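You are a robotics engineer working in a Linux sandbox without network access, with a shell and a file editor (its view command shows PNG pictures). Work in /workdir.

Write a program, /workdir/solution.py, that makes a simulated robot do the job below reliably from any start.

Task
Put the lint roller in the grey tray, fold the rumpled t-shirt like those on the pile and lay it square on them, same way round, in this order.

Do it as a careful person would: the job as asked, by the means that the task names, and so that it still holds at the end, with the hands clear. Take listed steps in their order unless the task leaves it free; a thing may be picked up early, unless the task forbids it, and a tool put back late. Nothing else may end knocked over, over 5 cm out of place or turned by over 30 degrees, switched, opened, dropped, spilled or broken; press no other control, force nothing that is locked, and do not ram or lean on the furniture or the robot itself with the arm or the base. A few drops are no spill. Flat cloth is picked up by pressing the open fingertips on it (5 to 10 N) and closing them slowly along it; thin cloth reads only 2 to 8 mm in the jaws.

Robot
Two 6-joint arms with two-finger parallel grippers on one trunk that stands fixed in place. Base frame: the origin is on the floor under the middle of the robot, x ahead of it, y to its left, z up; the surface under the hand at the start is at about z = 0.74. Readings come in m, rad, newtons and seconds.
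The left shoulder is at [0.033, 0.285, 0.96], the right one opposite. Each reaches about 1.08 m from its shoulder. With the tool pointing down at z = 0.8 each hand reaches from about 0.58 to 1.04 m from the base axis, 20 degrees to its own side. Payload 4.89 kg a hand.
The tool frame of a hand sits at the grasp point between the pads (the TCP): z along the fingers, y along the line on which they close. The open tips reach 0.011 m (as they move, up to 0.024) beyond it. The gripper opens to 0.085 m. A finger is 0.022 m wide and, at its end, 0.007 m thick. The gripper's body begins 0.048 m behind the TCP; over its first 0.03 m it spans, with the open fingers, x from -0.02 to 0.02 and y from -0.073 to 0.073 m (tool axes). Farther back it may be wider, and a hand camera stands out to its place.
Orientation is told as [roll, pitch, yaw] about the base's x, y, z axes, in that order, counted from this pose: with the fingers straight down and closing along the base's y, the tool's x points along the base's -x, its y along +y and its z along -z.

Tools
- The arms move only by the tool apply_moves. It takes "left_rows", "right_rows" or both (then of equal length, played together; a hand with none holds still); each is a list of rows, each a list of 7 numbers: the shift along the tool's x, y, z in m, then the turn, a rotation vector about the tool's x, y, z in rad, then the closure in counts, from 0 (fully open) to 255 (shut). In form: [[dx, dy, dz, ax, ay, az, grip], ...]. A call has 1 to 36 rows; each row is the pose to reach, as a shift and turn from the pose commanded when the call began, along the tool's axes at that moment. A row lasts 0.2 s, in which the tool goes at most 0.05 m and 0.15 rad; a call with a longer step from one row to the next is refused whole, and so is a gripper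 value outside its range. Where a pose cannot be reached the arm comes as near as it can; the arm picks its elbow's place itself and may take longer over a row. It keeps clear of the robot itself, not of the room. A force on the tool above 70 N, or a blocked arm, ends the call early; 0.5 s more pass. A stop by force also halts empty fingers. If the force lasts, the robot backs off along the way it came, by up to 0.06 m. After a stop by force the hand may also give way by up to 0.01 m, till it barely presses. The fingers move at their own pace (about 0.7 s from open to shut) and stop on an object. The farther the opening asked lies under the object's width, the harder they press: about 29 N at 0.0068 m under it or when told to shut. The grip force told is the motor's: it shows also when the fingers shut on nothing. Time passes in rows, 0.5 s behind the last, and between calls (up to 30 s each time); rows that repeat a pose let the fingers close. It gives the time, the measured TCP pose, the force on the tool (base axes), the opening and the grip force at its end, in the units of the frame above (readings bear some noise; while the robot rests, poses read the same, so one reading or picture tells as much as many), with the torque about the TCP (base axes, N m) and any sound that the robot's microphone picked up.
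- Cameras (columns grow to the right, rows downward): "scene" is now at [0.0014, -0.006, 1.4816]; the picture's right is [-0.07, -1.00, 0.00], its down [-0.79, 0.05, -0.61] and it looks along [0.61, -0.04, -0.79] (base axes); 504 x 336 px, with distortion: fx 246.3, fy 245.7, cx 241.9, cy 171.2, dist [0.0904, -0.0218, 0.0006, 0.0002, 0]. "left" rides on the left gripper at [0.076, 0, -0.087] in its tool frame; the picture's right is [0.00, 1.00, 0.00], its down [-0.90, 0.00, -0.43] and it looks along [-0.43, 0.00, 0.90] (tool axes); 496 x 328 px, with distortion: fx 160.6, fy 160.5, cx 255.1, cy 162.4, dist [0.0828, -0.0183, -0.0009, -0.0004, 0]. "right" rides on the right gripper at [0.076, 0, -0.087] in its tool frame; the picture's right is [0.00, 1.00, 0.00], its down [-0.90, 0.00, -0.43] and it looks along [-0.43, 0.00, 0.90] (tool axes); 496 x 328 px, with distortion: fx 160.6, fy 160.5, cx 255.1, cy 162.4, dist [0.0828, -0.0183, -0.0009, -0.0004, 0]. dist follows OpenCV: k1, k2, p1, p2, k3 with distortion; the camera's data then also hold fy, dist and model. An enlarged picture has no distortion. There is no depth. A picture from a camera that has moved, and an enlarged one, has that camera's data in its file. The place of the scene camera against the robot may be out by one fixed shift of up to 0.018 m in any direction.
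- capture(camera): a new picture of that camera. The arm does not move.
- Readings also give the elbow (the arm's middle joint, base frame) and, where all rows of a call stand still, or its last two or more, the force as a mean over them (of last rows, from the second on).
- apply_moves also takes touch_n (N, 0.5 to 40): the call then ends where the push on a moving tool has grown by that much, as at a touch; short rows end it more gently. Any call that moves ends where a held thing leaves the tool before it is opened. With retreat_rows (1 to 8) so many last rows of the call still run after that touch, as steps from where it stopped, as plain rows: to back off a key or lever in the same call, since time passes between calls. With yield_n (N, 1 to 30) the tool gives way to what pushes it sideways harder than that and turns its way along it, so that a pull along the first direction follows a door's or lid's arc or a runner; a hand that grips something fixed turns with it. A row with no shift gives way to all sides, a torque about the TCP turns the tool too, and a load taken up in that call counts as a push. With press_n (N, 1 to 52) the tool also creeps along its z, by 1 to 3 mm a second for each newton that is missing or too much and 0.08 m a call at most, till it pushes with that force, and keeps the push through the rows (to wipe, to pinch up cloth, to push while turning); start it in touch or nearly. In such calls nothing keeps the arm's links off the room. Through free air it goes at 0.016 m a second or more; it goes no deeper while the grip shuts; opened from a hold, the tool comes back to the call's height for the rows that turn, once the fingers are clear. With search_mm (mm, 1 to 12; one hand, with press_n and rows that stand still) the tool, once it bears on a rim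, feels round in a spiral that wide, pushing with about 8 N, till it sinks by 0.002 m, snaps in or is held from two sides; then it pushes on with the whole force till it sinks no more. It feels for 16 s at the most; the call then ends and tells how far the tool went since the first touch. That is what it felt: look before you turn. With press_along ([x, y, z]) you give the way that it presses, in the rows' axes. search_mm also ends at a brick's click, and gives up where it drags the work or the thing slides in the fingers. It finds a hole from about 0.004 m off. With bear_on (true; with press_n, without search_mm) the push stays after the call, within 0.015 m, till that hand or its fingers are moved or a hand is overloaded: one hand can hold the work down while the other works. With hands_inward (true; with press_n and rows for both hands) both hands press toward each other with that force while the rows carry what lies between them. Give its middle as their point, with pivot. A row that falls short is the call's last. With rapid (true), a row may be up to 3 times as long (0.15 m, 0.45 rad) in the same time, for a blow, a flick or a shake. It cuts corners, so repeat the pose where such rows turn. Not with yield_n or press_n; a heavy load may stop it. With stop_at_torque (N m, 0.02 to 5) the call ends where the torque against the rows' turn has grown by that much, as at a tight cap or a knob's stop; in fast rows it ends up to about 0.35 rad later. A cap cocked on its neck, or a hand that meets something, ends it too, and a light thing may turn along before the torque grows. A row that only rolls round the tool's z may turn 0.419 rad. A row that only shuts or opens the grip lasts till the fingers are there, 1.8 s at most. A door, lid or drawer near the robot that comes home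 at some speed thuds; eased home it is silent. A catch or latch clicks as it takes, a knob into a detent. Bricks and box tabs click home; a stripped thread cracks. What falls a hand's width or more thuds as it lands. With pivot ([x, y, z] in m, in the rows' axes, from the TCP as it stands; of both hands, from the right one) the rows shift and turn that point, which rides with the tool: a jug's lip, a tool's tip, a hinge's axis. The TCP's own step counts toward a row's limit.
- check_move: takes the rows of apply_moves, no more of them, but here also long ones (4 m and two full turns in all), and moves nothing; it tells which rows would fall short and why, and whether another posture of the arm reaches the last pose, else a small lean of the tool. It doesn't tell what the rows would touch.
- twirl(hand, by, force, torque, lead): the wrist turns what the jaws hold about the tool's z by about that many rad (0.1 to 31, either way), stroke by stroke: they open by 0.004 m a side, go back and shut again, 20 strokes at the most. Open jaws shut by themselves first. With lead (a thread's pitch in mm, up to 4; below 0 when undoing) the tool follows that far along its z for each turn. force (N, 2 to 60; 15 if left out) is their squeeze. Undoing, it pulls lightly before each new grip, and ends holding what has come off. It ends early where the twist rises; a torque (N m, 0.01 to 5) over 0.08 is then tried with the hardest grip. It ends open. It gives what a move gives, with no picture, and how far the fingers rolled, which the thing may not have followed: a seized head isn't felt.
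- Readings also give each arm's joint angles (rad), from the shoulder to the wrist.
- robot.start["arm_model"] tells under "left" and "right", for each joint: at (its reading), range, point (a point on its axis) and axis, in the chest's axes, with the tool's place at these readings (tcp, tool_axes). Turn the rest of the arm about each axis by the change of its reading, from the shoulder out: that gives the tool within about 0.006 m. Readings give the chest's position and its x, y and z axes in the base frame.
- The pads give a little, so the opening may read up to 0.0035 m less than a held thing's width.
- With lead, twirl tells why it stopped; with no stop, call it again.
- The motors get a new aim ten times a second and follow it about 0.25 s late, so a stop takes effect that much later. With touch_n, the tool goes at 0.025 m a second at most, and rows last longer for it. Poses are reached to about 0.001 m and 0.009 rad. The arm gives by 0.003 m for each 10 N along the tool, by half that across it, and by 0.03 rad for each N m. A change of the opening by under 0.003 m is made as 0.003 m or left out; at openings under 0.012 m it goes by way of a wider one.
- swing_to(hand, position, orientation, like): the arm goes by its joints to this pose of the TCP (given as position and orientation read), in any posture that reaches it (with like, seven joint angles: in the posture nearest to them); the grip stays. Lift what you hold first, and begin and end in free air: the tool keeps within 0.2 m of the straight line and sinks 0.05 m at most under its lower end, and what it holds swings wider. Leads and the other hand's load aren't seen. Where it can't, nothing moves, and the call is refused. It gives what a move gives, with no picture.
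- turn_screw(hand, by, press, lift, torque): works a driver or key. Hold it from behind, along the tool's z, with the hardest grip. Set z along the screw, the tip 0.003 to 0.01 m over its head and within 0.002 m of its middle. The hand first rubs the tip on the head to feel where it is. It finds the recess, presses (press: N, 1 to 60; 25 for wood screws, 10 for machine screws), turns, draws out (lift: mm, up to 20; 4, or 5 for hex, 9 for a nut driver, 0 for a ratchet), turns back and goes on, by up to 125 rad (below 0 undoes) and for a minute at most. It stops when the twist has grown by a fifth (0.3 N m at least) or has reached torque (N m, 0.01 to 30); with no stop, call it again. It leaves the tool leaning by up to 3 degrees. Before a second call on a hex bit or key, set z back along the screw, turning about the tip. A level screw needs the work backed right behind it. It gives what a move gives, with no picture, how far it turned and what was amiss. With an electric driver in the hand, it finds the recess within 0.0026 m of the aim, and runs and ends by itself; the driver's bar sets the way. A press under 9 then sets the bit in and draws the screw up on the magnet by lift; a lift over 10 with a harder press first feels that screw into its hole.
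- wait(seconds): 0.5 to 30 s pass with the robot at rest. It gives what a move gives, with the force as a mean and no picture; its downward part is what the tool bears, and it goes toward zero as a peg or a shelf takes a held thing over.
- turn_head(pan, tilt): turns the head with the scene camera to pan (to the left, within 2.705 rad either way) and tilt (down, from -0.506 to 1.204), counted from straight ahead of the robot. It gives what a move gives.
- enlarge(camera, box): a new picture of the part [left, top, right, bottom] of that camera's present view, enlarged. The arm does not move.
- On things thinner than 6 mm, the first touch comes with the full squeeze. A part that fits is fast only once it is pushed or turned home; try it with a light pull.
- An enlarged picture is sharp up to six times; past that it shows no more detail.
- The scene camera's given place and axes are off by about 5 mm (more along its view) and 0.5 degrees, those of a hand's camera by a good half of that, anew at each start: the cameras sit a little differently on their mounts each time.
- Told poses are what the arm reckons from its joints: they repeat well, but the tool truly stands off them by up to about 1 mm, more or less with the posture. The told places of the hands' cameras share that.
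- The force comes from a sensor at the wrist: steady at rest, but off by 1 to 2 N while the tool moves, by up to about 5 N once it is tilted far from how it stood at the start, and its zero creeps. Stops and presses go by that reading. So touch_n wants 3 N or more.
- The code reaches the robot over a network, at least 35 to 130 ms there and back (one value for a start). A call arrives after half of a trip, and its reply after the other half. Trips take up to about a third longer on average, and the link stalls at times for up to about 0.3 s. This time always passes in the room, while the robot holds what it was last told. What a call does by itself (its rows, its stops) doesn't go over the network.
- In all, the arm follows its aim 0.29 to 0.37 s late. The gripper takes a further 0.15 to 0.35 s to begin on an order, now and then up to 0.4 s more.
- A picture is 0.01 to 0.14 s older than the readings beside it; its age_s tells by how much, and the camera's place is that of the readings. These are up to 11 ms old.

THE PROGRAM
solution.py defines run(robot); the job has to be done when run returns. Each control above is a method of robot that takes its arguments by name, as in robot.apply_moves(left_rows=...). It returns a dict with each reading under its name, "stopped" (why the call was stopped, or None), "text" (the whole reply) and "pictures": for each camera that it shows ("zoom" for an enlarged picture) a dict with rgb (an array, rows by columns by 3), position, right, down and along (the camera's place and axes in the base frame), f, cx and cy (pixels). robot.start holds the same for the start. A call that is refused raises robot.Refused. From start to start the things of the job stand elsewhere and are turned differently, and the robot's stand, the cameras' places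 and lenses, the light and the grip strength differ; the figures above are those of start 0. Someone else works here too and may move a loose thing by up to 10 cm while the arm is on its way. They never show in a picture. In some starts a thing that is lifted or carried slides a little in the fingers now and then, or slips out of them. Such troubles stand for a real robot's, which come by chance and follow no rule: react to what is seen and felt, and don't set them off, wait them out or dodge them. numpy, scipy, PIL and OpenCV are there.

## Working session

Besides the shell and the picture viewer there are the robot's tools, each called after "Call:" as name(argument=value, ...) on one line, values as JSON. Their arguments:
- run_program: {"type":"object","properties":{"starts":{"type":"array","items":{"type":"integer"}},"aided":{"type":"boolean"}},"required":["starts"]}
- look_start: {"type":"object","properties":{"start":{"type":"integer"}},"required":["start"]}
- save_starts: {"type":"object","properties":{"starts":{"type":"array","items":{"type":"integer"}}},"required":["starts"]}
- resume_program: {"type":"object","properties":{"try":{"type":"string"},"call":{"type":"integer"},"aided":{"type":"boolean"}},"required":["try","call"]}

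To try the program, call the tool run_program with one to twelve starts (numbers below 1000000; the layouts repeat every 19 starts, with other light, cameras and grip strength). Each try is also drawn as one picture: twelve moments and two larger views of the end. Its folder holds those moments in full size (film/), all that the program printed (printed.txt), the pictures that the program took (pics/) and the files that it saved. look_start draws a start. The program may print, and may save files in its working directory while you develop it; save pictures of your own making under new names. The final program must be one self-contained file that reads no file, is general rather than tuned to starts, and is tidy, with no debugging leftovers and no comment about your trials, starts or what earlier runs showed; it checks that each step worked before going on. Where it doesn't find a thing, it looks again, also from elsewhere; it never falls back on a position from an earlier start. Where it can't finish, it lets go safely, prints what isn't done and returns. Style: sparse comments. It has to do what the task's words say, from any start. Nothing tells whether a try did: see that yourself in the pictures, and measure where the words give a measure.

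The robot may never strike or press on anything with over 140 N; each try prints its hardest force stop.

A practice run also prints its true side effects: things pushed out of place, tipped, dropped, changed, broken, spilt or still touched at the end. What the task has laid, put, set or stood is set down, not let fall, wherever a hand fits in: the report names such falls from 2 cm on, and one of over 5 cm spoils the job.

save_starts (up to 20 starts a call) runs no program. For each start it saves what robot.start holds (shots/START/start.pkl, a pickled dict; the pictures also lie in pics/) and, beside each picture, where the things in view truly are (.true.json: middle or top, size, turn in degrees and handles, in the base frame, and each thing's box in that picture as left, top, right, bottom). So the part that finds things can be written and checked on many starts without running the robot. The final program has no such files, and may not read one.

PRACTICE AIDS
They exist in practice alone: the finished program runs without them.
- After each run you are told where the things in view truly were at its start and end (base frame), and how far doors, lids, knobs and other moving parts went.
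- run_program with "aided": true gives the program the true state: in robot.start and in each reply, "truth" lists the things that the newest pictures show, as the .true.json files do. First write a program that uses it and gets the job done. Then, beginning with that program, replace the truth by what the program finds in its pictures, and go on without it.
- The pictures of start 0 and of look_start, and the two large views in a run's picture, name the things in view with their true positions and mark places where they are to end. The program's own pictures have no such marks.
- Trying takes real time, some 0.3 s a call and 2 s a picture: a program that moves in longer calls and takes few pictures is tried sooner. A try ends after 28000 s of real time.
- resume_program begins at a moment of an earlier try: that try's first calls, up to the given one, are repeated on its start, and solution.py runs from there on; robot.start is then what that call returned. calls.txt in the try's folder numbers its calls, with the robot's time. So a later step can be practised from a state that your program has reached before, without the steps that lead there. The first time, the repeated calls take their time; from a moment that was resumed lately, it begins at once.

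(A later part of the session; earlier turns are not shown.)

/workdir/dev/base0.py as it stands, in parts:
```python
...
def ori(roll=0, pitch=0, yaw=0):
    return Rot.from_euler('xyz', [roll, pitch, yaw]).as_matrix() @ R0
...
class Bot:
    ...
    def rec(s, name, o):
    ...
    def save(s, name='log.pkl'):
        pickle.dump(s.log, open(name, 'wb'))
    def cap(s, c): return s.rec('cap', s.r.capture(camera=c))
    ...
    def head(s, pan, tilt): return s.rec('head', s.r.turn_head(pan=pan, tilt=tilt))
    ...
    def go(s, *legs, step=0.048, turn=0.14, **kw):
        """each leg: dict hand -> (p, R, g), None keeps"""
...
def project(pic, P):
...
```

Call:
run_program(starts=[0], aided=true)

```text
start 0: the program ran to its end; ended at 6 s after 10 calls; force stops 0; side effects: none; picture: runs/002_start0/film.png
truly, at the start (base frame, m): lint roller middle [0.689, -0.331, 0.766], turned -161.0 degrees; grey tray top [0.535, 0.2, 0.744], turned 0.0 degrees; blue work t-shirt middle [0.496, -0.105, 0.781], its own corners (two of the hem, then the upper outer ends) [[0.36, -0.061, 0.742], [0.496, -0.086, 0.741], [0.41, -0.182, 0.743], [0.426, -0.026, 0.741]], the middle of its top edge [0.636, -0.114, 0.749], 13% lying open; grey tray middle [0.535, 0.2, 0.755], turned 0.0 degrees; folded blue t-shirt middle [0.617, -0.577, 0.769], turned -92.0 degrees; folded blue t-shirt middle [0.634, -0.576, 0.749], turned -95.0 degrees
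truly, at the end (base frame, m): lint roller middle [0.689, -0.331, 0.766], turned -161.0 degrees; grey tray top [0.535, 0.2, 0.744], turned 0.0 degrees; blue work t-shirt middle [0.496, -0.105, 0.781], its own corners (two of the hem, then the upper outer ends) [[0.36, -0.061, 0.742], [0.496, -0.086, 0.741], [0.41, -0.182, 0.743], [0.426, -0.026, 0.741]], the middle of its top edge [0.636, -0.114, 0.749], 13% lying open; folded blue t-shirt middle [0.617, -0.577, 0.769], turned -92.0 degrees; folded blue t-shirt middle [0.634, -0.576, 0.749], turned -95.0 degrees; grey tray middle [0.535, 0.2, 0.755], turned 0.0 degrees
0.41, -0.182, 0.743], [0.426, -0.026, 0.741]], 'lies_open': 0.13, 'neck': [0.636, -0.114, 0.749]}, {'name': 'grey tray', 'centre': [0.535, 0.2, 0.755], 'size': [0.3, 0.12, 0.03], 'yaw': 0.0, 'tilt': 0, 'foot_top_z': [0.74, 0.77]}, {'name': 'folded blue t-shirt', 'centre': [0.617, -0.577, 0.769], 'size': [0.286, 0.372, 0.02], 'yaw': -92.0, 'tilt': 0, 'foot_top_z': [0.76, 0.779]}, {'name': 'folded blue t-shirt', 'centre': [0.634, -0.576, 0.749], 'size': [0.286, 0.372, 0.02], 'yaw': -95.0, 'tilt': 0, 'foot_top_z': [0.736, 0.762]}]
1 zoom real 1.0 clock None None ['zoom']
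2 zoom real 1.6 clock None None ['zoom']
3 move real 4.0 clock 2.3 None []
     left [0.5796, -0.1005, 1.0005] [0.0, -0.436, 0.0] F [-1.5, -0.6, 0.5] open 0.0852 err [-0.    -0.001  0.   ]
     right [0.6189, -0.5704, 1.0002] [0.0, 0.436, 0.0] F [-1.0, 1.0, 0.7] open 0.0852 err [-0.001 -0.     0.   ]
clock: 2.3
left_position: [0.5796, -0.1005, 1.0005]
left_orientation: [0.0, -0.436, 0.0]
left_force: [-1.5, -0.6, 0.5]
left_ft_torque: [0.05, -0.19, 0.03]
left_opening: 0.0852
left_finger_force: 0.0
left_joint angles: [0.693, 0.482, 0.0, 1.482, 2.309, 1.845, 0.646]
left_elbow: [0.207, 0.289, 1.336]
right_position: [0.6189, -0.5704, 1.0002]
right_orientation: [0.0, 0.436, 0.0]
right_force: [-1.0, 1.0, 0.7]
right_ft_torque: [-0.17, -0.15, 0.08]
right_opening: 0.0852
right_finger_force: 0.0
right_joint angles: [-0.422, 0.461, 0.0, 1.319, 1.379, 1.745, -0.387]
right_elbow: [0.235, -0.4911, 1.3409]
left joints allow a turn about the tool's z of: [3.665, -2.269]
right joints allow a turn about the tool's z of: [3.316, -2.618]
chest position: [0.0001, -0.0001, 0.9601]
chest axes: [[1.0, -0.0001, 0.0], [0.0001, 1.0, 0.0001], [0.0, -0.0001, 1.0]]
head pan, tilt: [-0.068, 0.918]
4 cap real 4.9 clock None None ['left']
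5 cap real 5.7 clock None None ['right']
6 move real 8.4 clock 4.8 None []
     left [0.6844, -0.1005, 0.9257] [-0.004, 0.41, -0.003] F [1.4, 0.6, 0.4] open 0.0852 err [-0.036 -0.001  0.026]
     right [0.4637, -0.5703, 0.8445] [0.0, -0.138, -0.002] F [-0.3, 0.4, 0.2] open 0.0852 err [ 0.044 -0.     0.044]
7 cap real 9.4 clock None None ['left']
8 cap real 10.1 clock None None ['right']
9 zoom real 10.7 clock None None ['zoom']
10 head real 12.2 clock 6.2 None []
     left [0.6842, -0.0998, 0.925] [-0.001, 0.413, -0.002] F [1.3, 0.2, 0.1] open 0.0852 err [-0.036  0.     0.025]
     right [0.4638, -0.5703, 0.8445] [0.0, -0.136, -0.002] F [0.1, 0.4, -0.1] open 0.0852 err [ 0.044 -0.     0.044]
```

```bash
cd /workdir; ls -R runs | head -60; cat runs/002_start0/calls.txt; head -c 600 runs/002_start0/printed.txt; python3 -c "
import pickle
L=pickle.load(open('runs/002_start0/log.pkl','rb'))
print(L[5][1]['text'])
print(L[0][1]['text'])
print({k:(v if k!='rgb' else v.shape) for k,v in L[0][1]['pictures']['zoom'].items()})
"
```

```text
runs:
002_start0

runs/002_start0:
calls.txt
film
film.png
log.pkl
pics
printed.txt
solution.py

runs/002_start0/film:
00_0s.png
01_0s.png
02_0s.png
03_5s.png
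04_5s.png
05_5s.png
06_5s.png
07_5s.png
08_5s.png
09_6s.png
10_6s.png
11_6s.png

runs/002_start0/pics:
000_left.json
000_left.png
000_right.json
000_right.png
000_scene.json
000_scene.png
001_zoom.json
001_zoom.png
002_zoom.json
002_zoom.png
004_left.json
004_left.png
005_right.json
005_right.png
007_left.json
007_left.png
008_right.json
008_right.png
009_zoom.json
009_zoom.png
1 0.1 s enlarge
2 0.1 s enlarge
3 2.3 s apply_moves
4 2.4 s capture
5 2.5 s capture
6 4.8 s apply_moves
7 4.9 s capture
8 5.0 s capture
9 5.1 s enlarge
10 6.2 s turn_head
/workdir/runs/002_start0 ['.link', 'solution.py', 'printed.txt', 'pics'] True 2
[{'name': 'lint roller', 'centre': [0.689, -0.331, 0.766], 'size': [0.217, 0.051, 0.051], 'yaw': -161.0, 'tilt': 0, 'foot_top_z': [0.74, 0.791], 'handles': [[0.742, -0.313, 0.766]]}, {'name': 'grey tray', 'top': [0.535, 0.2, 0.744], 'size': [0.28, 0.1], 'yaw': 0.0}, {'name': 'blue work t-shirt', 'centre': [0.496, -0.105, 0.781], 'corners': [[0.356, -0.063, 0.752], [0.475, -0.217, 0.771], [0.637, -0.106, 0.742], [0.514, 0.014, 0.751]], 'top_z': 0.881, 'own_corners': [[0.36, -0.061, 0.742], [0.496, -0.086, 0.741], [0clock: 4.8
left_position: [0.6844, -0.1005, 0.9257]
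left_orientation: [-0.004, 0.41, -0.003]
left_force: [1.4, 0.6, 0.4]
left_ft_torque: [-0.05, 0.19, 0.04]
left_opening: 0.0852
left_finger_force: 0.0
left_joint angles: [0.473, 1.278, 0.0, 0.031, 0.941, 1.386, 0.436]
left_elbow: [0.419, 0.2281, 1.0831]
left hand out of reach, approached as far as the arm can: row 7 (row 7: joint 3 at its end (1 is at the shoulder); short by 0.005 m and 0.035 rad)
right_position: [0.4637, -0.5703, 0.8445]
right_orientation: [0.0, -0.138, -0.002]
right_force: [-0.3, 0.4, 0.2]
right_ft_torque: [-0.04, -0.04, -0.02]
right_opening: 0.0852
right_finger_force: 0.1
right_joint angles: [-0.728, 0.087, 0.0, 2.395, 2.585, 1.48, -0.721]
right_elbow: [0.0918, -0.4392, 1.3829]
left joints allow a turn about the tool's z of: [3.491, -2.618]
right joints allow a turn about the tool's z of: [3.665, -2.269]
chest position: [0.0, 0.0001, 0.9601]
chest axes: [[1.0, 0.0, 0.0001], [0.0, 1.0, -0.0001], [-0.0001, 0.0001, 1.0]]
head pan, tilt: [-0.068, 0.918]
3.91 times; it has an f, cx and cy of its own
{'position': array([ 1.4000e-03, -5.9000e-03,  1.4816e+00]), 'right': array([-0.0687, -0.9976,  0.    ]), 'down': array([-0.7927,  0.0545, -0.6071]), 'along': array([ 0.6057, -0.0417, -0.7946]), 'f': 962.5, 'cx': 172.5, 'cy': 121.9, 'age_s': 0.029, 'rgb': (332, 504, 3)}
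```

```bash
cd /workdir; cat > dev/mont.py <<'EOF'
import sys,cv2,numpy as np,glob,os
def mont(files,out,cols=3,w=504,h=336):
    ims=[]
    for f in files:
        im=cv2.imread(f) if isinstance(f,str) else f
        s=min(w/im.shape[1],h/im.shape[0]); im=cv2.resize(im,None,fx=s,fy=s,interpolation=cv2.INTER_CUBIC if s>1 else cv2.INTER_AREA)
        c=np.zeros((h,w,3),np.uint8); c[:min(h,im.shape[0]),:min(w,im.shape[1])]=im[:h,:w]
        if isinstance(f,str): cv2.putText(c,os.path.basename(f)[:-4],(3,16),0,0.5,(0,255,255),1)
        ims.append(c)
    while len(ims)%cols: ims.append(ims[0]*0)
    cv2.imwrite(out,np.vstack([np.hstack(ims[i:i+cols]) for i in range(0,len(ims),cols)]))
if __name__=='__main__':
    cols=int(sys.argv[1]); w=int(sys.argv[2])
    mont(sys.argv[3:],'/workdir/v/m.png',cols,w,w*2//3)
EOF
python3 dev/mont.py 2 756 runs/002_start0/pics/00{1,2,4,5,7,8}*.png
```

```text
(no output)
```

View /workdir/v/m.png

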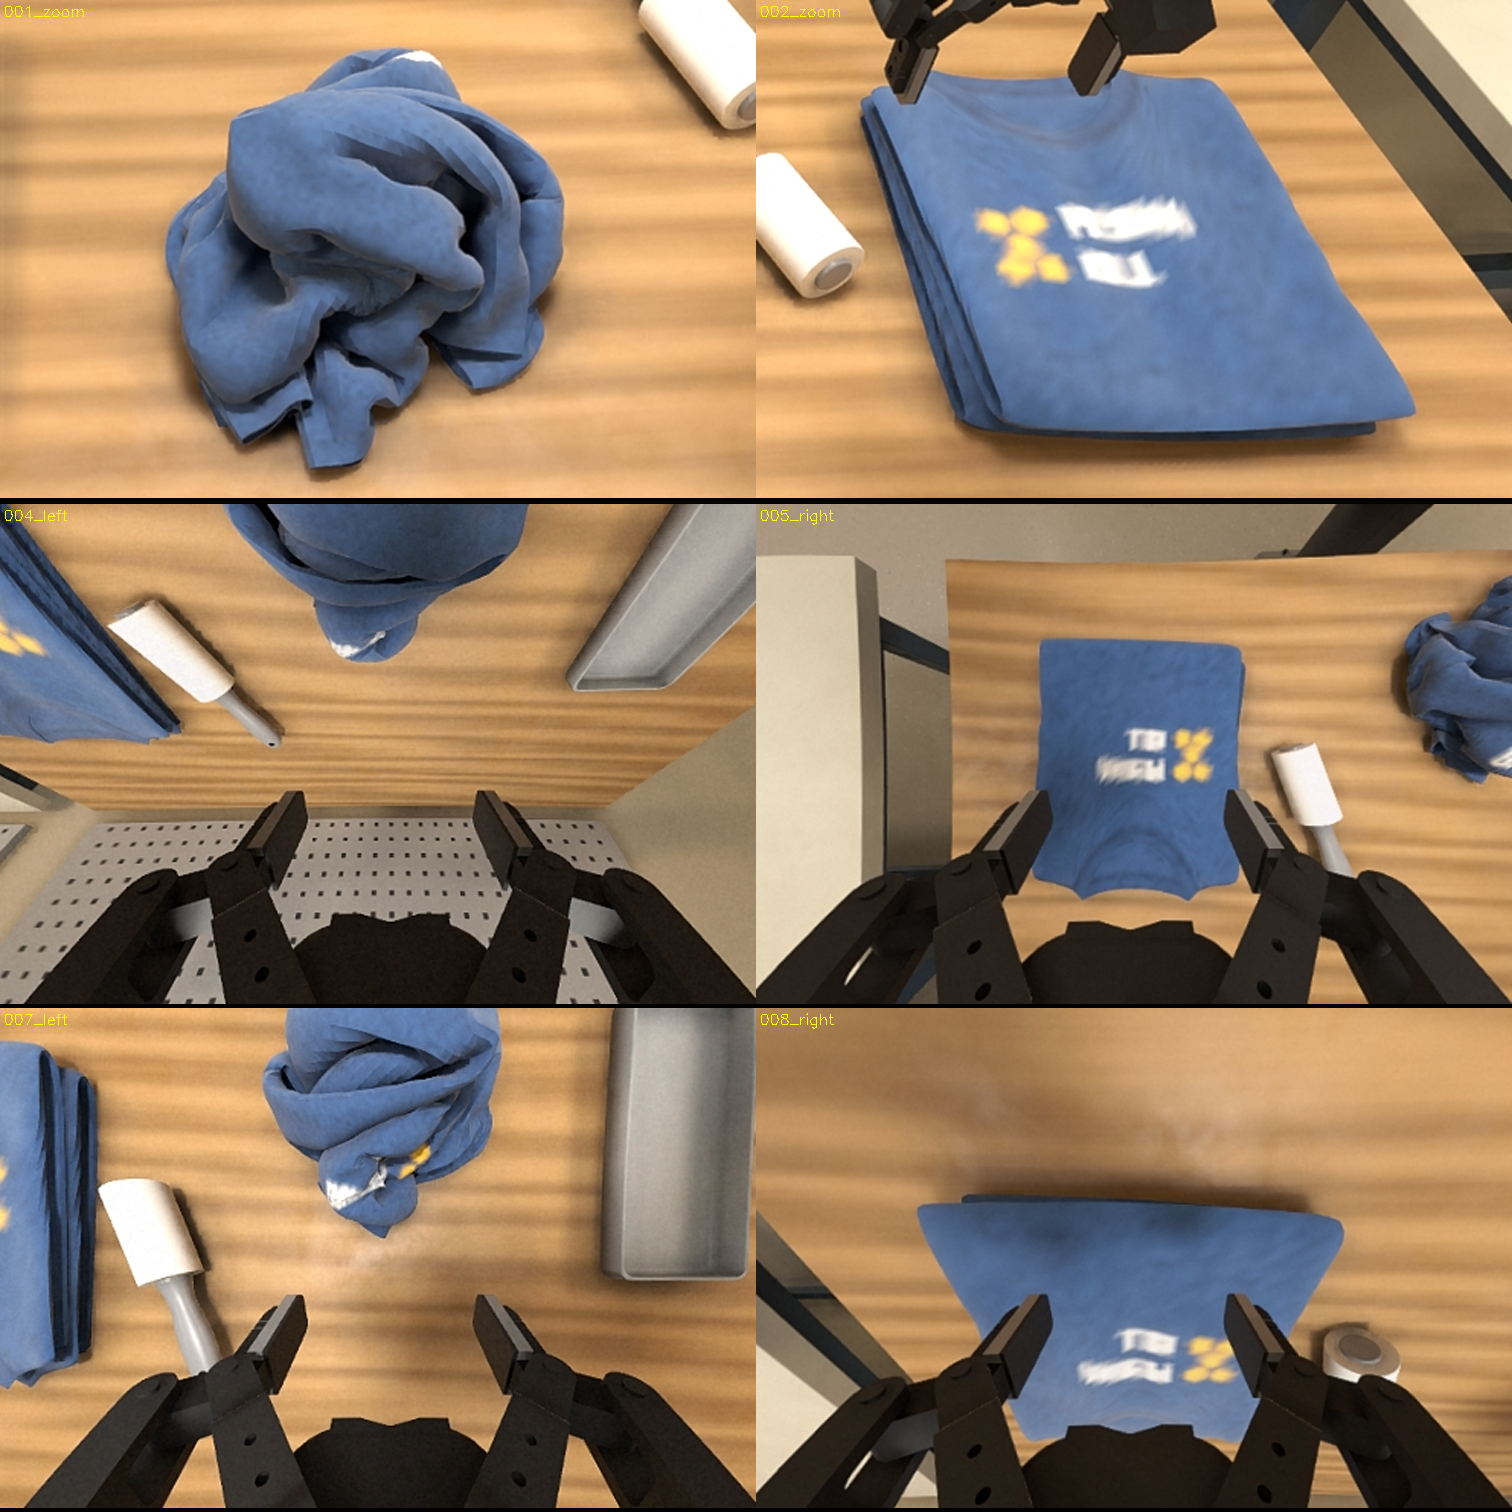

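View /workdir/runs/002_start0/film.png

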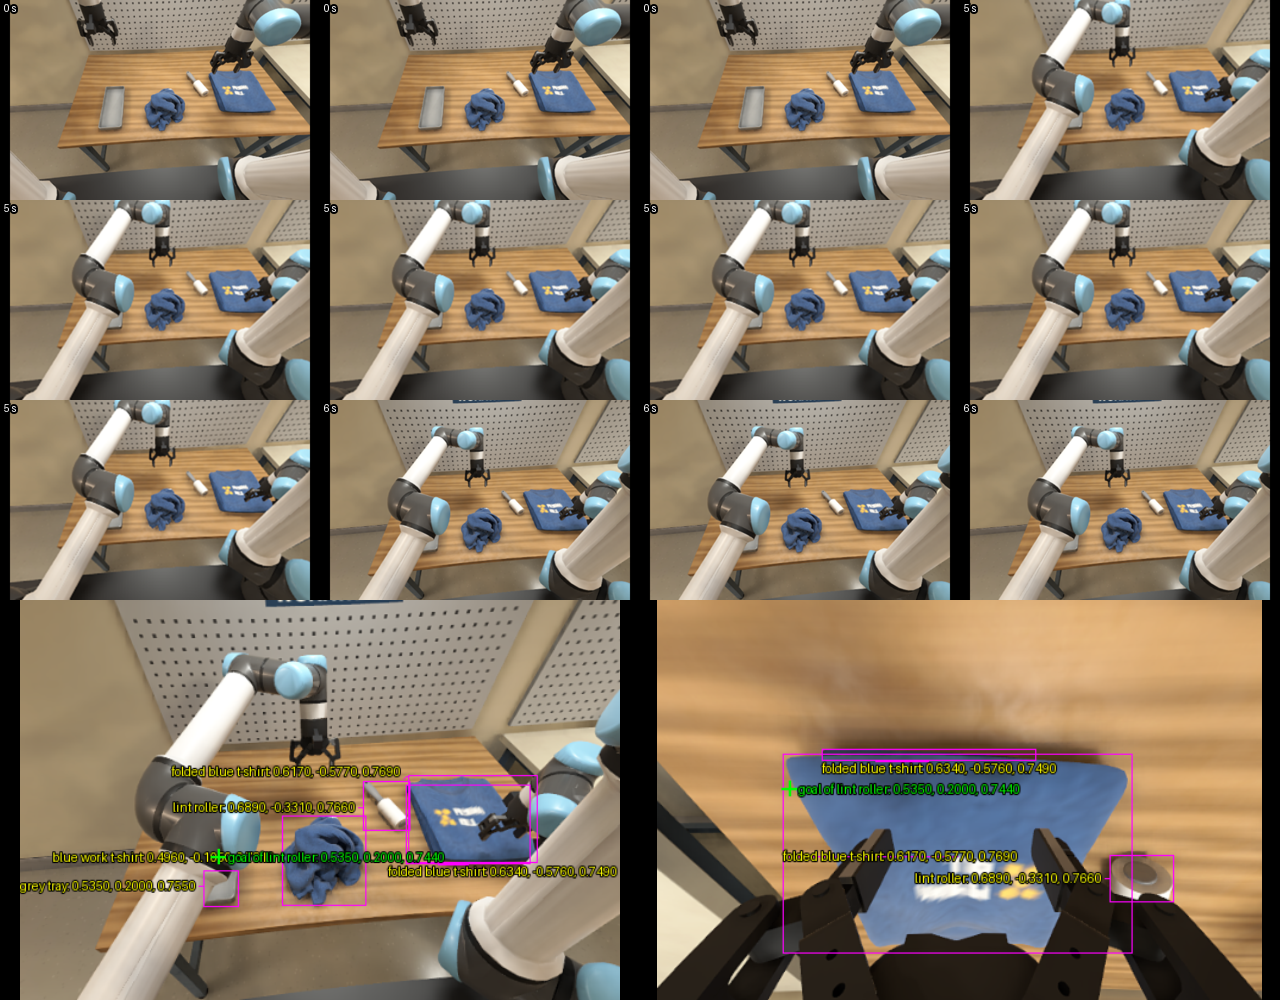

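```bash
cd /workdir; cat > dev/kin.py <<'EOF'
class Arm:
    def __init__(s, m, chest):
        k = [0, 1, 3, 4, 5, 6]
        s.q0 = np.array(m['at'])[k]; s.lim = np.array(m['range'])[k]
        s.pt = np.array(m['point'])[k] + chest
        s.ax = np.array(m['axis'])[k]; s.ax /= np.linalg.norm(s.ax, axis=1)[:, None]
        s.tcp = np.array(m['tcp']) + chest; s.Rt = Rot.from_matrix(np.array(m['tool_axes']).T).as_matrix()
    def fk(s, q):
        R = np.eye(3); t = np.zeros(3); P = []; A = []
        for a, p, d in zip(s.ax, s.pt, q - s.q0):
            P.append(R @ p + t); A.append(R @ a)
            Ri = cv2.Rodrigues(a * d)[0]
            t = t + R @ (p - Ri @ p); R = R @ Ri
        return R @ s.tcp + t, R @ s.Rt, np.array(P), np.array(A)
    def ik(s, p, R, q, it=40):
        q = np.array(q, float)
        for _ in range(it):
            pp, RR, P, A = s.fk(q)
            e = np.r_[p - pp, 0.3 * cv2.Rodrigues(R @ RR.T)[0].ravel()]
            if np.linalg.norm(e) < 2e-4: break
            J = np.vstack([np.cross(A, pp - P).T, 0.3 * A.T])
            d = J.T @ np.linalg.solve(J @ J.T + 2e-4 * np.eye(6), e)
            q = np.clip(q + d * min(1, 0.4 / np.abs(d).max()), s.lim[:, 0] + 0.03, s.lim[:, 1] - 0.03)
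        return q, np.linalg.norm(e)
EOF
cat > dev/t1.py <<'EOF'
exec(open('dev/base0.py').read()); exec(open('dev/kin.py').read())
s=pickle.load(open('shots/0/start.pkl','rb'))
A={h:Arm(s['arm_model'][h],np.array(s['chest position'])) for h in ('left','right')}
L=pickle.load(open('runs/002_start0/log.pkl','rb'))
for h in A:
    o=L[5][1]; q=np.array(o[h+'_joint angles'])[[0,1,3,4,5,6]]
    print(A[h].fk(q)[0],o[h+'_position'], np.abs(A[h].fk(q)[1]-ori(*o[h+'_orientation'])).max())
a=A['left']
for z in (0.8,1.2,1.4,1.5,1.6,1.7):
  for pit in (0,-0.5,-1.0,-1.57,-2):
    print(z,pit,[(x,np.round(a.ik(np.array([x,0.15,z]),ori(0,pit,0),a.q0,100)[1],3).item()) for x in (0.3,0.4,0.5,0.6,0.7,0.8,0.9,1.0)])
EOF
python3 dev/t1.py
python3 - <<'EOF'
import json,pickle,numpy as np,cv2
exec(open('/workdir/dev/base0.py').read())
ims=[]
for i in range(19):
    s=pickle.load(open(f'/workdir/shots/{i}/start.pkl','rb'))
    p=s['pictures']['scene']
    xs=np.arange(1.4,0,-0.004); ys=np.arange(1.1,-1.1,-0.004)
    X,Y=np.meshgrid(xs,ys,indexing='ij')
    uv=project(p,np.c_[X.ravel(),Y.ravel(),np.full(X.size,0.74)]).reshape(*X.shape,2).astype(np.float32)
    im=cv2.remap(np.array(p['rgb'])[:,:,::-1].copy(),uv[...,0],uv[...,1],1)
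    for y,c in ((0.42,(0,0,255)),(-0.42,(0,255,0))):
        for r in (0.925,1.04): cv2.circle(im,(int((1.1-y)/0.004),int((1.4-0.06)/0.004)),int(r/0.004),c,1)
    cv2.putText(im,str(i),(5,25),0,0.8,(0,255,255),2)
    ims.append(im)
ims+=[ims[0]*0]*2
cv2.imwrite('/workdir/v/a.png',np.vstack([np.hstack(ims[i*3:i*3+3]) for i in range(4)]))
cv2.imwrite('/workdir/v/b.png',np.vstack([np.hstack(ims[i*3:i*3+3]) for i in range(4,7)]))
EOF
```

```text
[ 0.68497122 -0.10033071  0.92624611] [0.6844, -0.1005, 0.9257] 0.00042123884379527345
[ 0.46351562 -0.57072826  0.84421328] [0.4637, -0.5703, 0.8445] 0.0007052631039218826
0.8 0 [(0.3, 0.0), (0.4, 0.0), (0.5, 0.0), (0.6, 0.0), (0.7, 0.0), (0.8, 0.0), (0.9, 0.0), (1.0, 0.347)]
0.8 -0.5 [(0.3, 0.0), (0.4, 0.0), (0.5, 0.0), (0.6, 0.0), (0.7, 0.0), (0.8, 0.0), (0.9, 0.0), (1.0, 0.0)]
0.8 -1.0 [(0.3, 0.0), (0.4, 0.0), (0.5, 0.0), (0.6, 0.0), (0.7, 0.0), (0.8, 0.0), (0.9, 0.0), (1.0, 0.0)]
0.8 -1.57 [(0.3, 0.176), (0.4, 0.169), (0.5, 0.099), (0.6, 0.016), (0.7, 0.0), (0.8, 0.0), (0.9, 0.0), (1.0, 0.0)]
0.8 -2 [(0.3, 0.562), (0.4, 0.465), (0.5, 0.297), (0.6, 0.173), (0.7, 0.069), (0.8, 0.0), (0.9, 0.0), (1.0, 0.155)]
1.2 0 [(0.3, 0.0), (0.4, 0.0), (0.5, 0.0), (0.6, 0.0), (0.7, 0.0), (0.8, 0.134), (0.9, 1.007), (1.0, 1.032)]
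1.2 -0.5 [(0.3, 0.0), (0.4, 0.0), (0.5, 0.0), (0.6, 0.0), (0.7, 0.0), (0.8, 0.0), (0.9, 0.0), (1.0, 0.36)]
1.2 -1.0 [(0.3, 0.0), (0.4, 0.0), (0.5, 0.0), (0.6, 0.0), (0.7, 0.0), (0.8, 0.0), (0.9, 0.0), (1.0, 0.0)]
1.2 -1.57 [(0.3, 0.0), (0.4, 0.0), (0.5, 0.0), (0.6, 0.0), (0.7, 0.0), (0.8, 0.0), (0.9, 0.0), (1.0, 0.0)]
1.2 -2 [(0.3, 0.068), (0.4, 0.015), (0.5, 0.0), (0.6, 0.0), (0.7, 0.0), (0.8, 0.0), (0.9, 0.0), (1.0, 0.0)]
1.4 0 [(0.3, 0.0), (0.4, 0.0), (0.5, 0.0), (0.6, 1.065), (0.7, 1.063), (0.8, 1.07), (0.9, 1.085), (1.0, 1.108)]
1.4 -0.5 [(0.3, 0.0), (0.4, 0.0), (0.5, 0.0), (0.6, 0.0), (0.7, 0.0), (0.8, 0.172), (0.9, 0.917), (1.0, 0.923)]
1.4 -1.0 [(0.3, 0.0), (0.4, 0.0), (0.5, 0.0), (0.6, 0.0), (0.7, 0.0), (0.8, 0.0), (0.9, 0.0), (1.0, 0.326)]
1.4 -1.57 [(0.3, 0.0), (0.4, 0.0), (0.5, 0.0), (0.6, 0.0), (0.7, 0.0), (0.8, 0.0), (0.9, 0.0), (1.0, 0.0)]
1.4 -2 [(0.3, 0.0), (0.4, 0.0), (0.5, 0.0), (0.6, 0.0), (0.7, 0.0), (0.8, 0.0), (0.9, 0.0), (1.0, 0.038)]
1.5 0 [(0.3, 0.0), (0.4, 0.983), (0.5, 1.125), (0.6, 1.116), (0.7, 1.115), (0.8, 1.121), (0.9, 1.135), (1.0, 1.158)]
1.5 -0.5 [(0.3, 0.0), (0.4, 0.0), (0.5, 0.0), (0.6, 0.0), (0.7, 0.923), (0.8, 1.023), (0.9, 0.954), (1.0, 0.964)]
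1.5 -1.0 [(0.3, 0.0), (0.4, 0.0), (0.5, 0.0), (0.6, 0.0), (0.7, 0.0), (0.8, 0.0), (0.9, 0.316), (1.0, 0.452)]
1.5 -1.57 [(0.3, 0.0), (0.4, 0.0), (0.5, 0.0), (0.6, 0.0), (0.7, 0.0), (0.8, 0.0), (0.9, 0.0), (1.0, 0.246)]
1.5 -2 [(0.3, 0.0), (0.4, 0.0), (0.5, 0.0), (0.6, 0.0), (0.7, 0.0), (0.8, 0.0), (0.9, 0.0), (1.0, 0.056)]
1.6 0 [(0.3, 1.021), (0.4, 1.172), (0.5, 1.182), (0.6, 1.174), (0.7, 1.172), (0.8, 1.178), (0.9, 1.192), (1.0, 1.213)]
1.6 -0.5 [(0.3, 0.169), (0.4, 0.929), (0.5, 0.188), (0.6, 0.926), (0.7, 0.534), (0.8, 0.736), (0.9, 0.831), (1.0, 0.964)]
1.6 -1.0 [(0.3, 0.0), (0.4, 0.0), (0.5, 0.0), (0.6, 0.0), (0.7, 0.0), (0.8, 0.355), (0.9, 0.562), (1.0, 0.844)]
1.6 -1.57 [(0.3, 0.0), (0.4, 0.0), (0.5, 0.0), (0.6, 0.0), (0.7, 0.0), (0.8, 0.0), (0.9, 0.039), (1.0, 0.223)]
1.6 -2 [(0.3, 0.0), (0.4, 0.0), (0.5, 0.0), (0.6, 0.0), (0.7, 0.0), (0.8, 0.0), (0.9, 0.031), (1.0, 0.48)]
1.7 0 [(0.3, 1.141), (0.4, 1.193), (0.5, 1.244), (0.6, 1.236), (0.7, 1.235), (0.8, 1.241), (0.9, 1.254), (1.0, 1.274)]
1.7 -0.5 [(0.3, 0.849), (0.4, 1.005), (0.5, 1.162), (0.6, 0.625), (0.7, 0.993), (0.8, 1.045), (0.9, 0.955), (1.0, 0.937)]
1.7 -1.0 [(0.3, 0.025), (0.4, 0.036), (0.5, 0.164), (0.6, 0.328), (0.7, 0.867), (0.8, 0.868), (0.9, 0.873), (1.0, 0.893)]
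1.7 -1.57 [(0.3, 0.0), (0.4, 0.0), (0.5, 0.0), (0.6, 0.0), (0.7, 0.0), (0.8, 0.235), (0.9, 0.372), (1.0, 0.225)]
1.7 -2 [(0.3, 0.0), (0.4, 0.0), (0.5, 0.0), (0.6, 0.0), (0.7, 0.0), (0.8, 0.099), (0.9, 0.473), (1.0, 0.544)]
```

View /workdir/v/a.png

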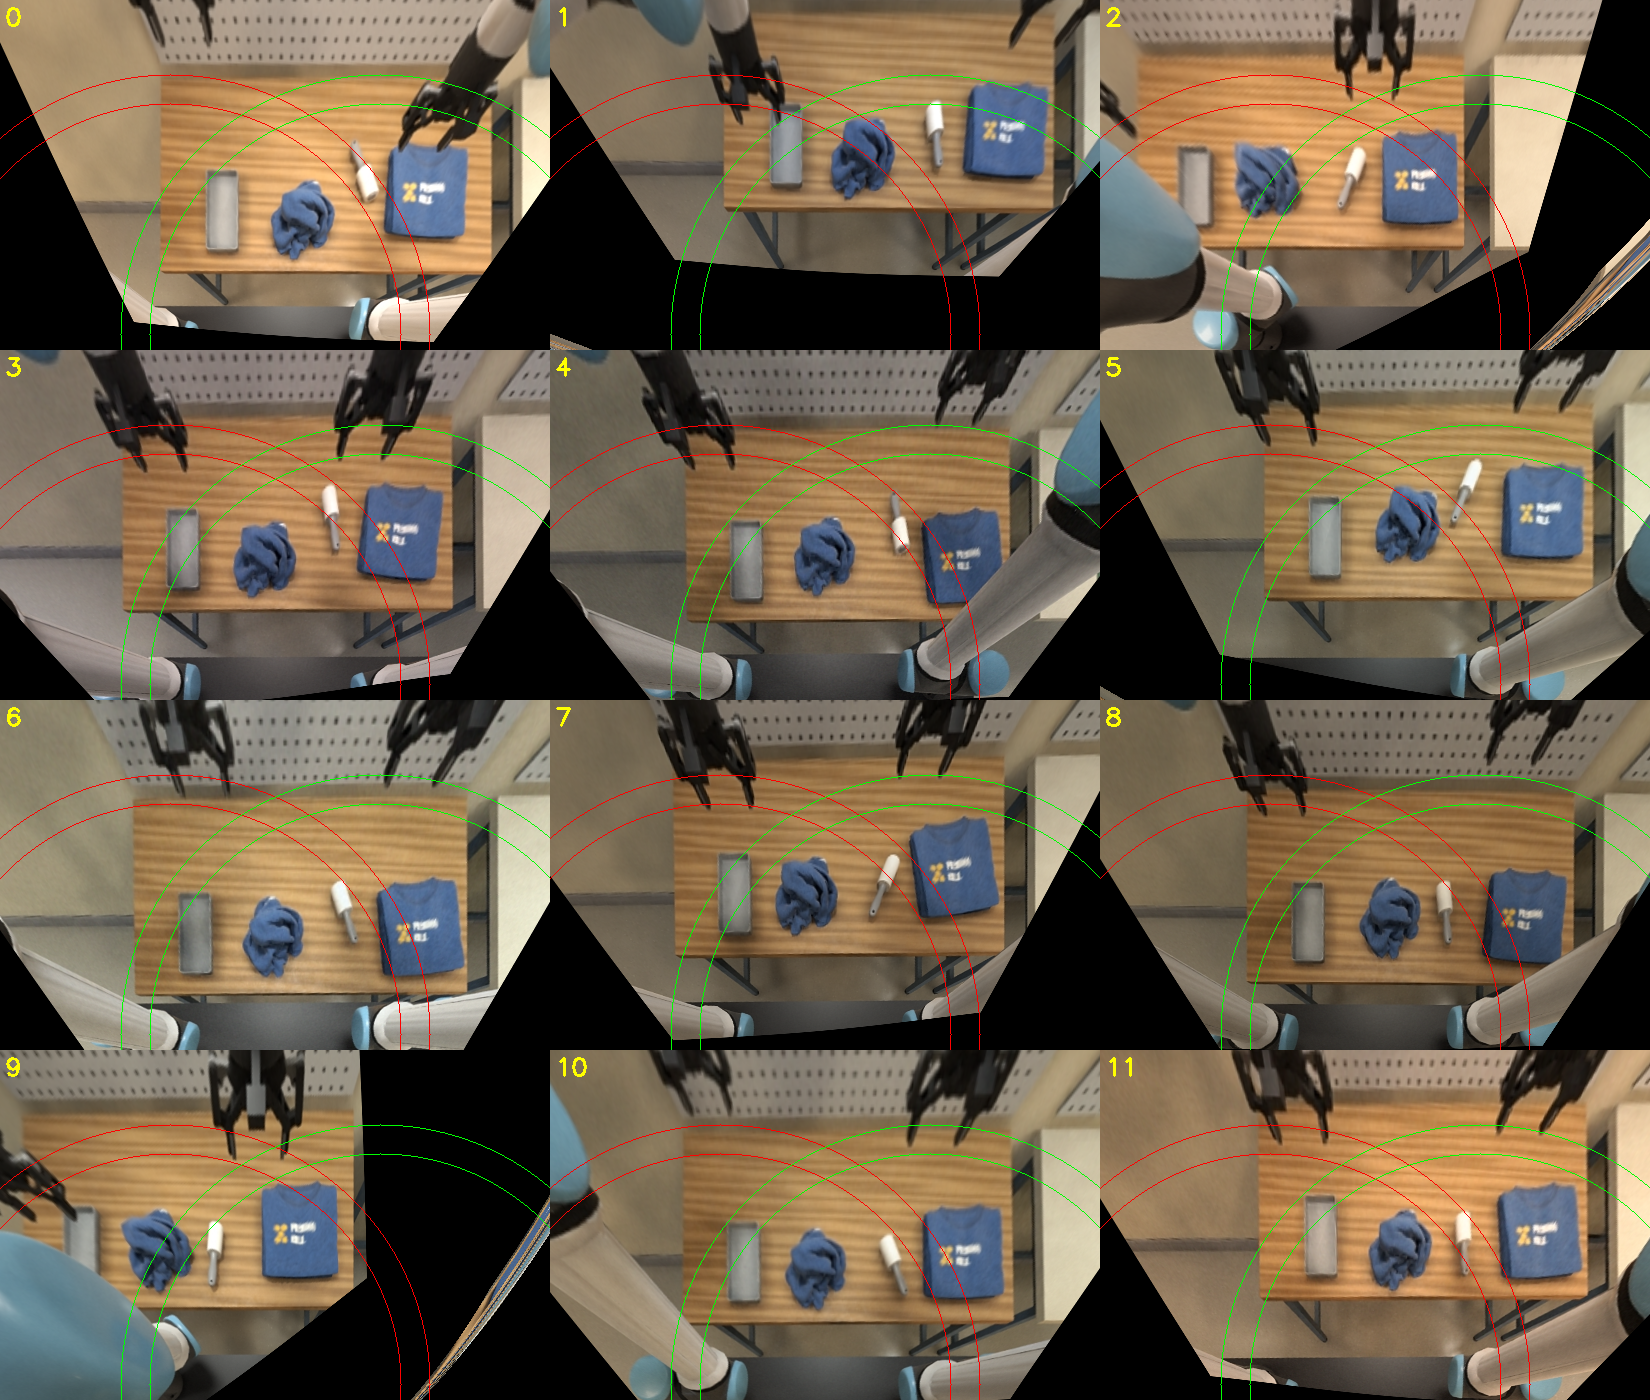

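```bash
cd /workdir; cat >> dev/base0.py <<'EOF'
def shirt(o):
    for t in o.get('truth') or []:
        if t['name'] == 'blue work t-shirt': return {k: t[k] for k in ('own_corners', 'neck', 'lies_open', 'top_z', 'centre') if k in t}
EOF
cat > dev/e2.py <<'EOF'
def run(robot):
    b = Bot(robot)
    n = np.array([0.625, -0.112, 0.0])
    b.go({'left': (n + [0, 0, 0.95], ori(0, 0, 0)), 'right': ([0.45, -0.5, 1.05],)}, {'left': (n + [0, 0, 0.80],)})
    b.cap('left')
    b.go({'left': (n + [0, 0, 0.745],)}, touch_n=5)
    b.cap('left')
    b.go({'left': (None, None, 255), 'n': 8}, {'left': (), 'n': 3}, press_n=6)
    b.cap('left')
    b.go({'left': (n + [0, 0, 0.95],)})
    b.cap('left'); print(shirt(b.cap('scene')))
    b.go({'left': ([0.55, -0.05, 1.25], ori(0, -0.6, 0))})
    print(shirt(b.cap('scene')))
    b.go({'left': ([0.55, 0, 1.6], ori(0, -1.2, 0))})
    b.head(0, 0.45)
    print(shirt(b.cap('scene')))
    b.rec('wait', robot.wait(seconds=2))
    print(shirt(b.cap('scene')))
    b.save()
EOF
cat dev/base0.py dev/e2.py > solution.py
```

```text
(no output)
```

Call:
run_program(starts=[0], aided=true)

```text
start 0: the program ran to its end; ended at 27 s after 16 calls; force stops 0; side effects: ww tee is still touched; picture: runs/003_start0/film.png
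truly, at the start (base frame, m): lint roller middle [0.689, -0.331, 0.766], turned -161.0 degrees; grey tray top [0.535, 0.2, 0.744], turned 0.0 degrees; blue work t-shirt middle [0.496, -0.105, 0.781], its own corners (two of the hem, then the upper outer ends) [[0.36, -0.061, 0.742], [0.496, -0.086, 0.741], [0.41, -0.182, 0.743], [0.426, -0.026, 0.741]], the middle of its top edge [0.636, -0.114, 0.749], 13% lying open; grey tray middle [0.535, 0.2, 0.755], turned 0.0 degrees; folded blue t-shirt middle [0.617, -0.577, 0.769], turned -92.0 degrees; folded blue t-shirt middle [0.634, -0.576, 0.749], turned -95.0 degrees
truly, at the end (base frame, m): lint roller middle [0.689, -0.331, 0.766], turned -161.0 degrees; grey tray top [0.535, 0.2, 0.744], turned 0.0 degrees; blue work t-shirt middle [0.562, -0.004, 1.216], its own corners (two of the hem, then the upper outer ends) [[0.593, -0.014, 0.885], [0.547, -0.015, 0.887], [0.488, -0.069, 1.241], [0.536, -0.092, 1.255]], the middle of its top edge [0.558, 0.001, 1.599], 7% lying open; folded blue t-shirt middle [0.617, -0.577, 0.769], turned -92.0 degrees; folded blue t-shirt middle [0.634, -0.576, 0.749], turned -95.0 degrees
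02, 0.0001, 1.0]]
head pan, tilt: [-0.068, 0.918]
6 cap real 119.3 clock None None ['left']
7 move real 135.5 clock 17.4 None []
     left [0.6248, -0.1121, 0.9472] [0.0, -0.005, 0.0] F [-0.5, 0.2, -0.5] open 0.0044 err [-0.    -0.    -0.003]
     right [0.4491, -0.5001, 1.0503] [0.0, 0.0, 0.002] F [0.6, -0.1, 0.0] open 0.0852 err [-0.001 -0.     0.   ]
8 cap real 137.5 clock None None ['left']
9 cap real 139.3 clock None None ['scene']
{'own_corners': [[0.359, -0.061, 0.742], [0.499, -0.088, 0.741], [0.411, -0.184, 0.742], [0.438, -0.023, 0.741]], 'neck': [0.629, -0.111, 0.943], 'lies_open': 0.13, 'top_z': 0.943, 'centre': [0.496, -0.116, 0.794]}
10 move real 164.2 clock 19.8 None []
     left [0.5503, -0.0496, 1.2473] [0.003, -0.597, -0.007] F [-2.5, -1.2, -0.7] open 0.0044 err [ 0.     0.    -0.003]
     right [0.4491, -0.5, 1.0504] [0.0, 0.0, 0.002] F [-0.5, 0.2, -0.1] open 0.0852 err [-0.001  0.     0.   ]
11 cap real 166.0 clock None None ['scene']
{'own_corners': [[0.356, -0.064, 0.742], [0.511, -0.085, 0.741], [0.628, -0.041, 0.884], [0.616, -0.035, 0.895]], 'neck': [0.556, -0.048, 1.246], 'lies_open': 0.1, 'top_z': 1.246, 'centre': [0.527, -0.084, 0.909]}
12 move real 188.0 clock 22.5 None []
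     left [0.5513, -0.0, 1.5981] [0.005, -1.197, -0.007] F [-3.3, -1.9, -0.9] open 0.0044 err [ 0.001 -0.    -0.002]
     right [0.4492, -0.5001, 1.0503] [0.0, 0.0, 0.002] F [0.4, 0.3, 0.3] open 0.0852 err [-0.001 -0.     0.   ]
13 head real 195.8 clock 23.9 None []
     left [0.5514, 0.0001, 1.5977] [0.004, -1.199, -0.007] F [-3.1, -2.2, -0.7] open 0.0044 err [ 0.001  0.    -0.002]
     right [0.4492, -0.5001, 1.0503] [0.0, 0.0, 0.002] F [0.2, 0.2, -0.1] open 0.0852 err [-0.001 -0.     0.   ]
14 cap real 197.5 clock None None ['scene']
{'own_corners': [[0.594, -0.006, 0.885], [0.547, -0.016, 0.887], [0.5, -0.081, 1.242], [0.545, -0.093, 1.255]], 'neck': [0.558, 0.001, 1.6], 'lies_open': 0.08, 'top_z': 1.601, 'centre': [0.56, -0.004, 1.216]}
15 wait real 210.8 clock 26.6 None []
     left [0.5515, 0.0001, 1.5977] [0.004, -1.199, -0.007] F [-3.3, -2.2, -0.8] open 0.0044 err [ 0.001  0.    -0.002]
     right [0.4492, -0.5001, 1.0503] [0.0, 0.0, 0.002] F [0.5, 0.2, 0.0] open 0.0852 err [-0.001 -0.     0.   ]
16 cap real 212.3 clock None None ['scene']
{'own_corners': [[0.592, -0.014, 0.885], [0.546, -0.015, 0.887], [0.488, -0.069, 1.241], [0.535, -0.092, 1.255]], 'neck': [0.558, 0.001, 1.599], 'lies_open': 0.07, 'top_z': 1.601, 'centre': [0.561, -0.004, 1.216]}
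```

```bash
cd /workdir; d=$(ls -d runs/* | tail -1); cat $d/printed.txt | cut -c1-260; python3 dev/mont.py 3 504 $(ls $d/pics/*.png | tail -n +4)
```

```text
1 move real 5.8 clock 3.0 None []
     left [0.625, -0.1121, 0.7999] [0.0, 0.0, 0.002] F [-0.1, -0.3, 0.2] open 0.0852 err [ 0. -0. -0.]
     right [0.4493, -0.5001, 1.0503] [0.0, 0.0, 0.002] F [0.8, -0.3, 0.2] open 0.0852 err [-0.001 -0.     0.   ]
2 cap real 8.1 clock None None ['left']
3 move real 30.6 clock 6.1 stopped in row 2 (left hand): the force on the tool changed by as much as was asked; the commanded pose now lies on the row's line, as far along as the tool got []
     left [0.6246, -0.1123, 0.7505] [0.0, 0.0, 0.002] F [-0.2, 0.1, 1.5] open 0.0852 err [-0.    -0.     0.005]
     right [0.4491, -0.5001, 1.0503] [0.0, 0.0, 0.002] F [0.8, -0.3, 0.6] open 0.0852 err [-0.001 -0.     0.   ]
n: [0.0, 0.0, 0.002]
right_force: [0.8, -0.3, 0.6]
right_ft_torque: [0.04, 0.11, 0.0]
right_opening: 0.0852
right_finger_force: 0.1
right_joint angles: [-0.546, -0.262, 0.0, 2.033, 1.772, 1.571, -0.548]
right_elbow: [-0.0298, -0.3573, 1.371]
left joints allow a turn about the tool's z of: [3.491, -2.443]
chest position: [0.0001, 0.0, 0.9601]
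chest axes: [[1.0, 0.0, 0.0], [0.0, 1.0, 0.0], [0.0, 0.0, 1.0]]
head pan, tilt: [-0.068, 0.918]
stopped in row 2 (left hand): the force on the tool changed by as much as was asked; the commanded pose now lies on the row's line, as far along as the tool got
4 cap real 33.1 clock None None ['left']
5 move real 116.6 clock 15.8 None []
     left [0.625, -0.1122, 0.7638] [0.0, -0.002, 0.0] F [-1.1, 1.2, 6.9] open 0.0044 err [0.    0.    0.013]
     right [0.449, -0.5001, 1.0504] [0.0, 0.0, 0.002] F [0.5, -0.1, 0.6] open 0.0852 err [-0.001 -0.     0.   ]
, 0.583]
left_elbow: [0.3371, 0.2289, 1.2198]
right_position: [0.449, -0.5001, 1.0504]
right_orientation: [0.0, 0.0, 0.002]
right_force: [0.5, -0.1, 0.6]
right_mean force: [0.65, -0.07, 0.48]
right_ft_torque: [0.01, 0.07, -0.01]
right_opening: 0.0852
right_finger_force: 0.0
right_joint angles: [-0.546, -0.262, 0.0, 2.033, 1.772, 1.571, -0.548]
right_elbow: [-0.0298, -0.3573, 1.371]
left joints allow a turn about the tool's z of: [3.491, -2.443]
chest position: [-0.0001, 0.0001, 0.9601]
chest axes: [[1.0, 0.0, 0.0002], [0.0, 1.0, -0.0001], [-0.0002, 0.0001, 1.0]]
head pan, tilt: [-0.068, 0.918]
6 cap real 119.3 clock None None ['left']
7 move real 135.5 clock 17.4 None []
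     left [0.6248, -0.1121, 0.9472] [0.0, -0.005, 0.0] F [-0.5, 0.2, -0.5] open 0.0044 err [-0.    -0.    -0.003]
     right [0.4491, -0.5001, 1.0503] [0.0, 0.0, 0.002] F [0.6, -0.1, 0.0] open 0.0852 err [-0.001 -0.     0.   ]
8 cap real 137.5 clock None None ['left']
9 cap real 139.3 clock None None ['scene']
{'own_corners': [[0.359, -0.061, 0.742], [0.499, -0.088, 0.741], [0.411, -0.184, 0.742], [0.438, -0.023, 0.741]], 'neck': [0.629, -0.111, 0.943], 'lies_open': 0.13, 'top_z': 0.943, 'centre': [0.496, -0.116, 0.794]}
10 move real 164.2 clock 19.8 None []
     left [0.5503, -0.0496, 1.2473] [0.003, -0.597, -0.007] F [-2.5, -1.2, -0.7] open 0.0044 err [ 0.     0.    -0.003]
     right [0.4491, -0.5, 1.0504] [0.0, 0.0, 0.002] F [-0.5, 0.2, -0.1] open 0.0852 err [-0.001  0.     0.   ]
11 cap real 166.0 clock None None ['scene']
{'own_corners': [[0.356, -0.064, 0.742], [0.511, -0.085, 0.741], [0.628, -0.041, 0.884], [0.616, -0.035, 0.895]], 'neck': [0.556, -0.048, 1.246], 'lies_open': 0.1, 'top_z': 1.246, 'centre': [0.527, -0.084, 0.909]}
12 move real 188.0 clock 22.5 None []
     left [0.5513, -0.0, 1.5981] [0.005, -1.197, -0.007] F [-3.3, -1.9, -0.9] open 0.0044 err [ 0.001 -0.    -0.002]
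     right [0.4492, -0.5001, 1.0503] [0.0, 0.0, 0.002] F [0.4, 0.3, 0.3] open 0.0852 err [-0.001 -0.     0.   ]
13 head real 195.8 clock 23.9 None []
     left [0.5514, 0.0001, 1.5977] [0.004, -1.199, -0.007] F [-3.1, -2.2, -0.7] open 0.0044 err [ 0.001  0.    -0.002]
     right [0.4492, -0.5001, 1.0503] [0.0, 0.0, 0.002] F [0.2, 0.2, -0.1] open 0.0852 err [-0.001 -0.     0.   ]
14 cap real 197.5 clock None None ['scene']
{'own_corners': [[0.594, -0.006, 0.885], [0.547, -0.016, 0.887], [0.5, -0.081, 1.242], [0.545, -0.093, 1.255]], 'neck': [0.558, 0.001, 1.6], 'lies_open': 0.08, 'top_z': 1.601, 'centre': [0.56, -0.004, 1.216]}
15 wait real 210.8 clock 26.6 None []
     left [0.5515, 0.0001, 1.5977] [0.004, -1.199, -0.007] F [-3.3, -2.2, -0.8] open 0.0044 err [ 0.001  0.    -0.002]
     right [0.4492, -0.5001, 1.0503] [0.0, 0.0, 0.002] F [0.5, 0.2, 0.0] open 0.0852 err [-0.001 -0.     0.   ]
16 cap real 212.3 clock None None ['scene']
{'own_corners': [[0.592, -0.014, 0.885], [0.546, -0.015, 0.887], [0.488, -0.069, 1.241], [0.535, -0.092, 1.255]], 'neck': [0.558, 0.001, 1.599], 'lies_open': 0.07, 'top_z': 1.601, 'centre': [0.561, -0.004, 1.216]}
```

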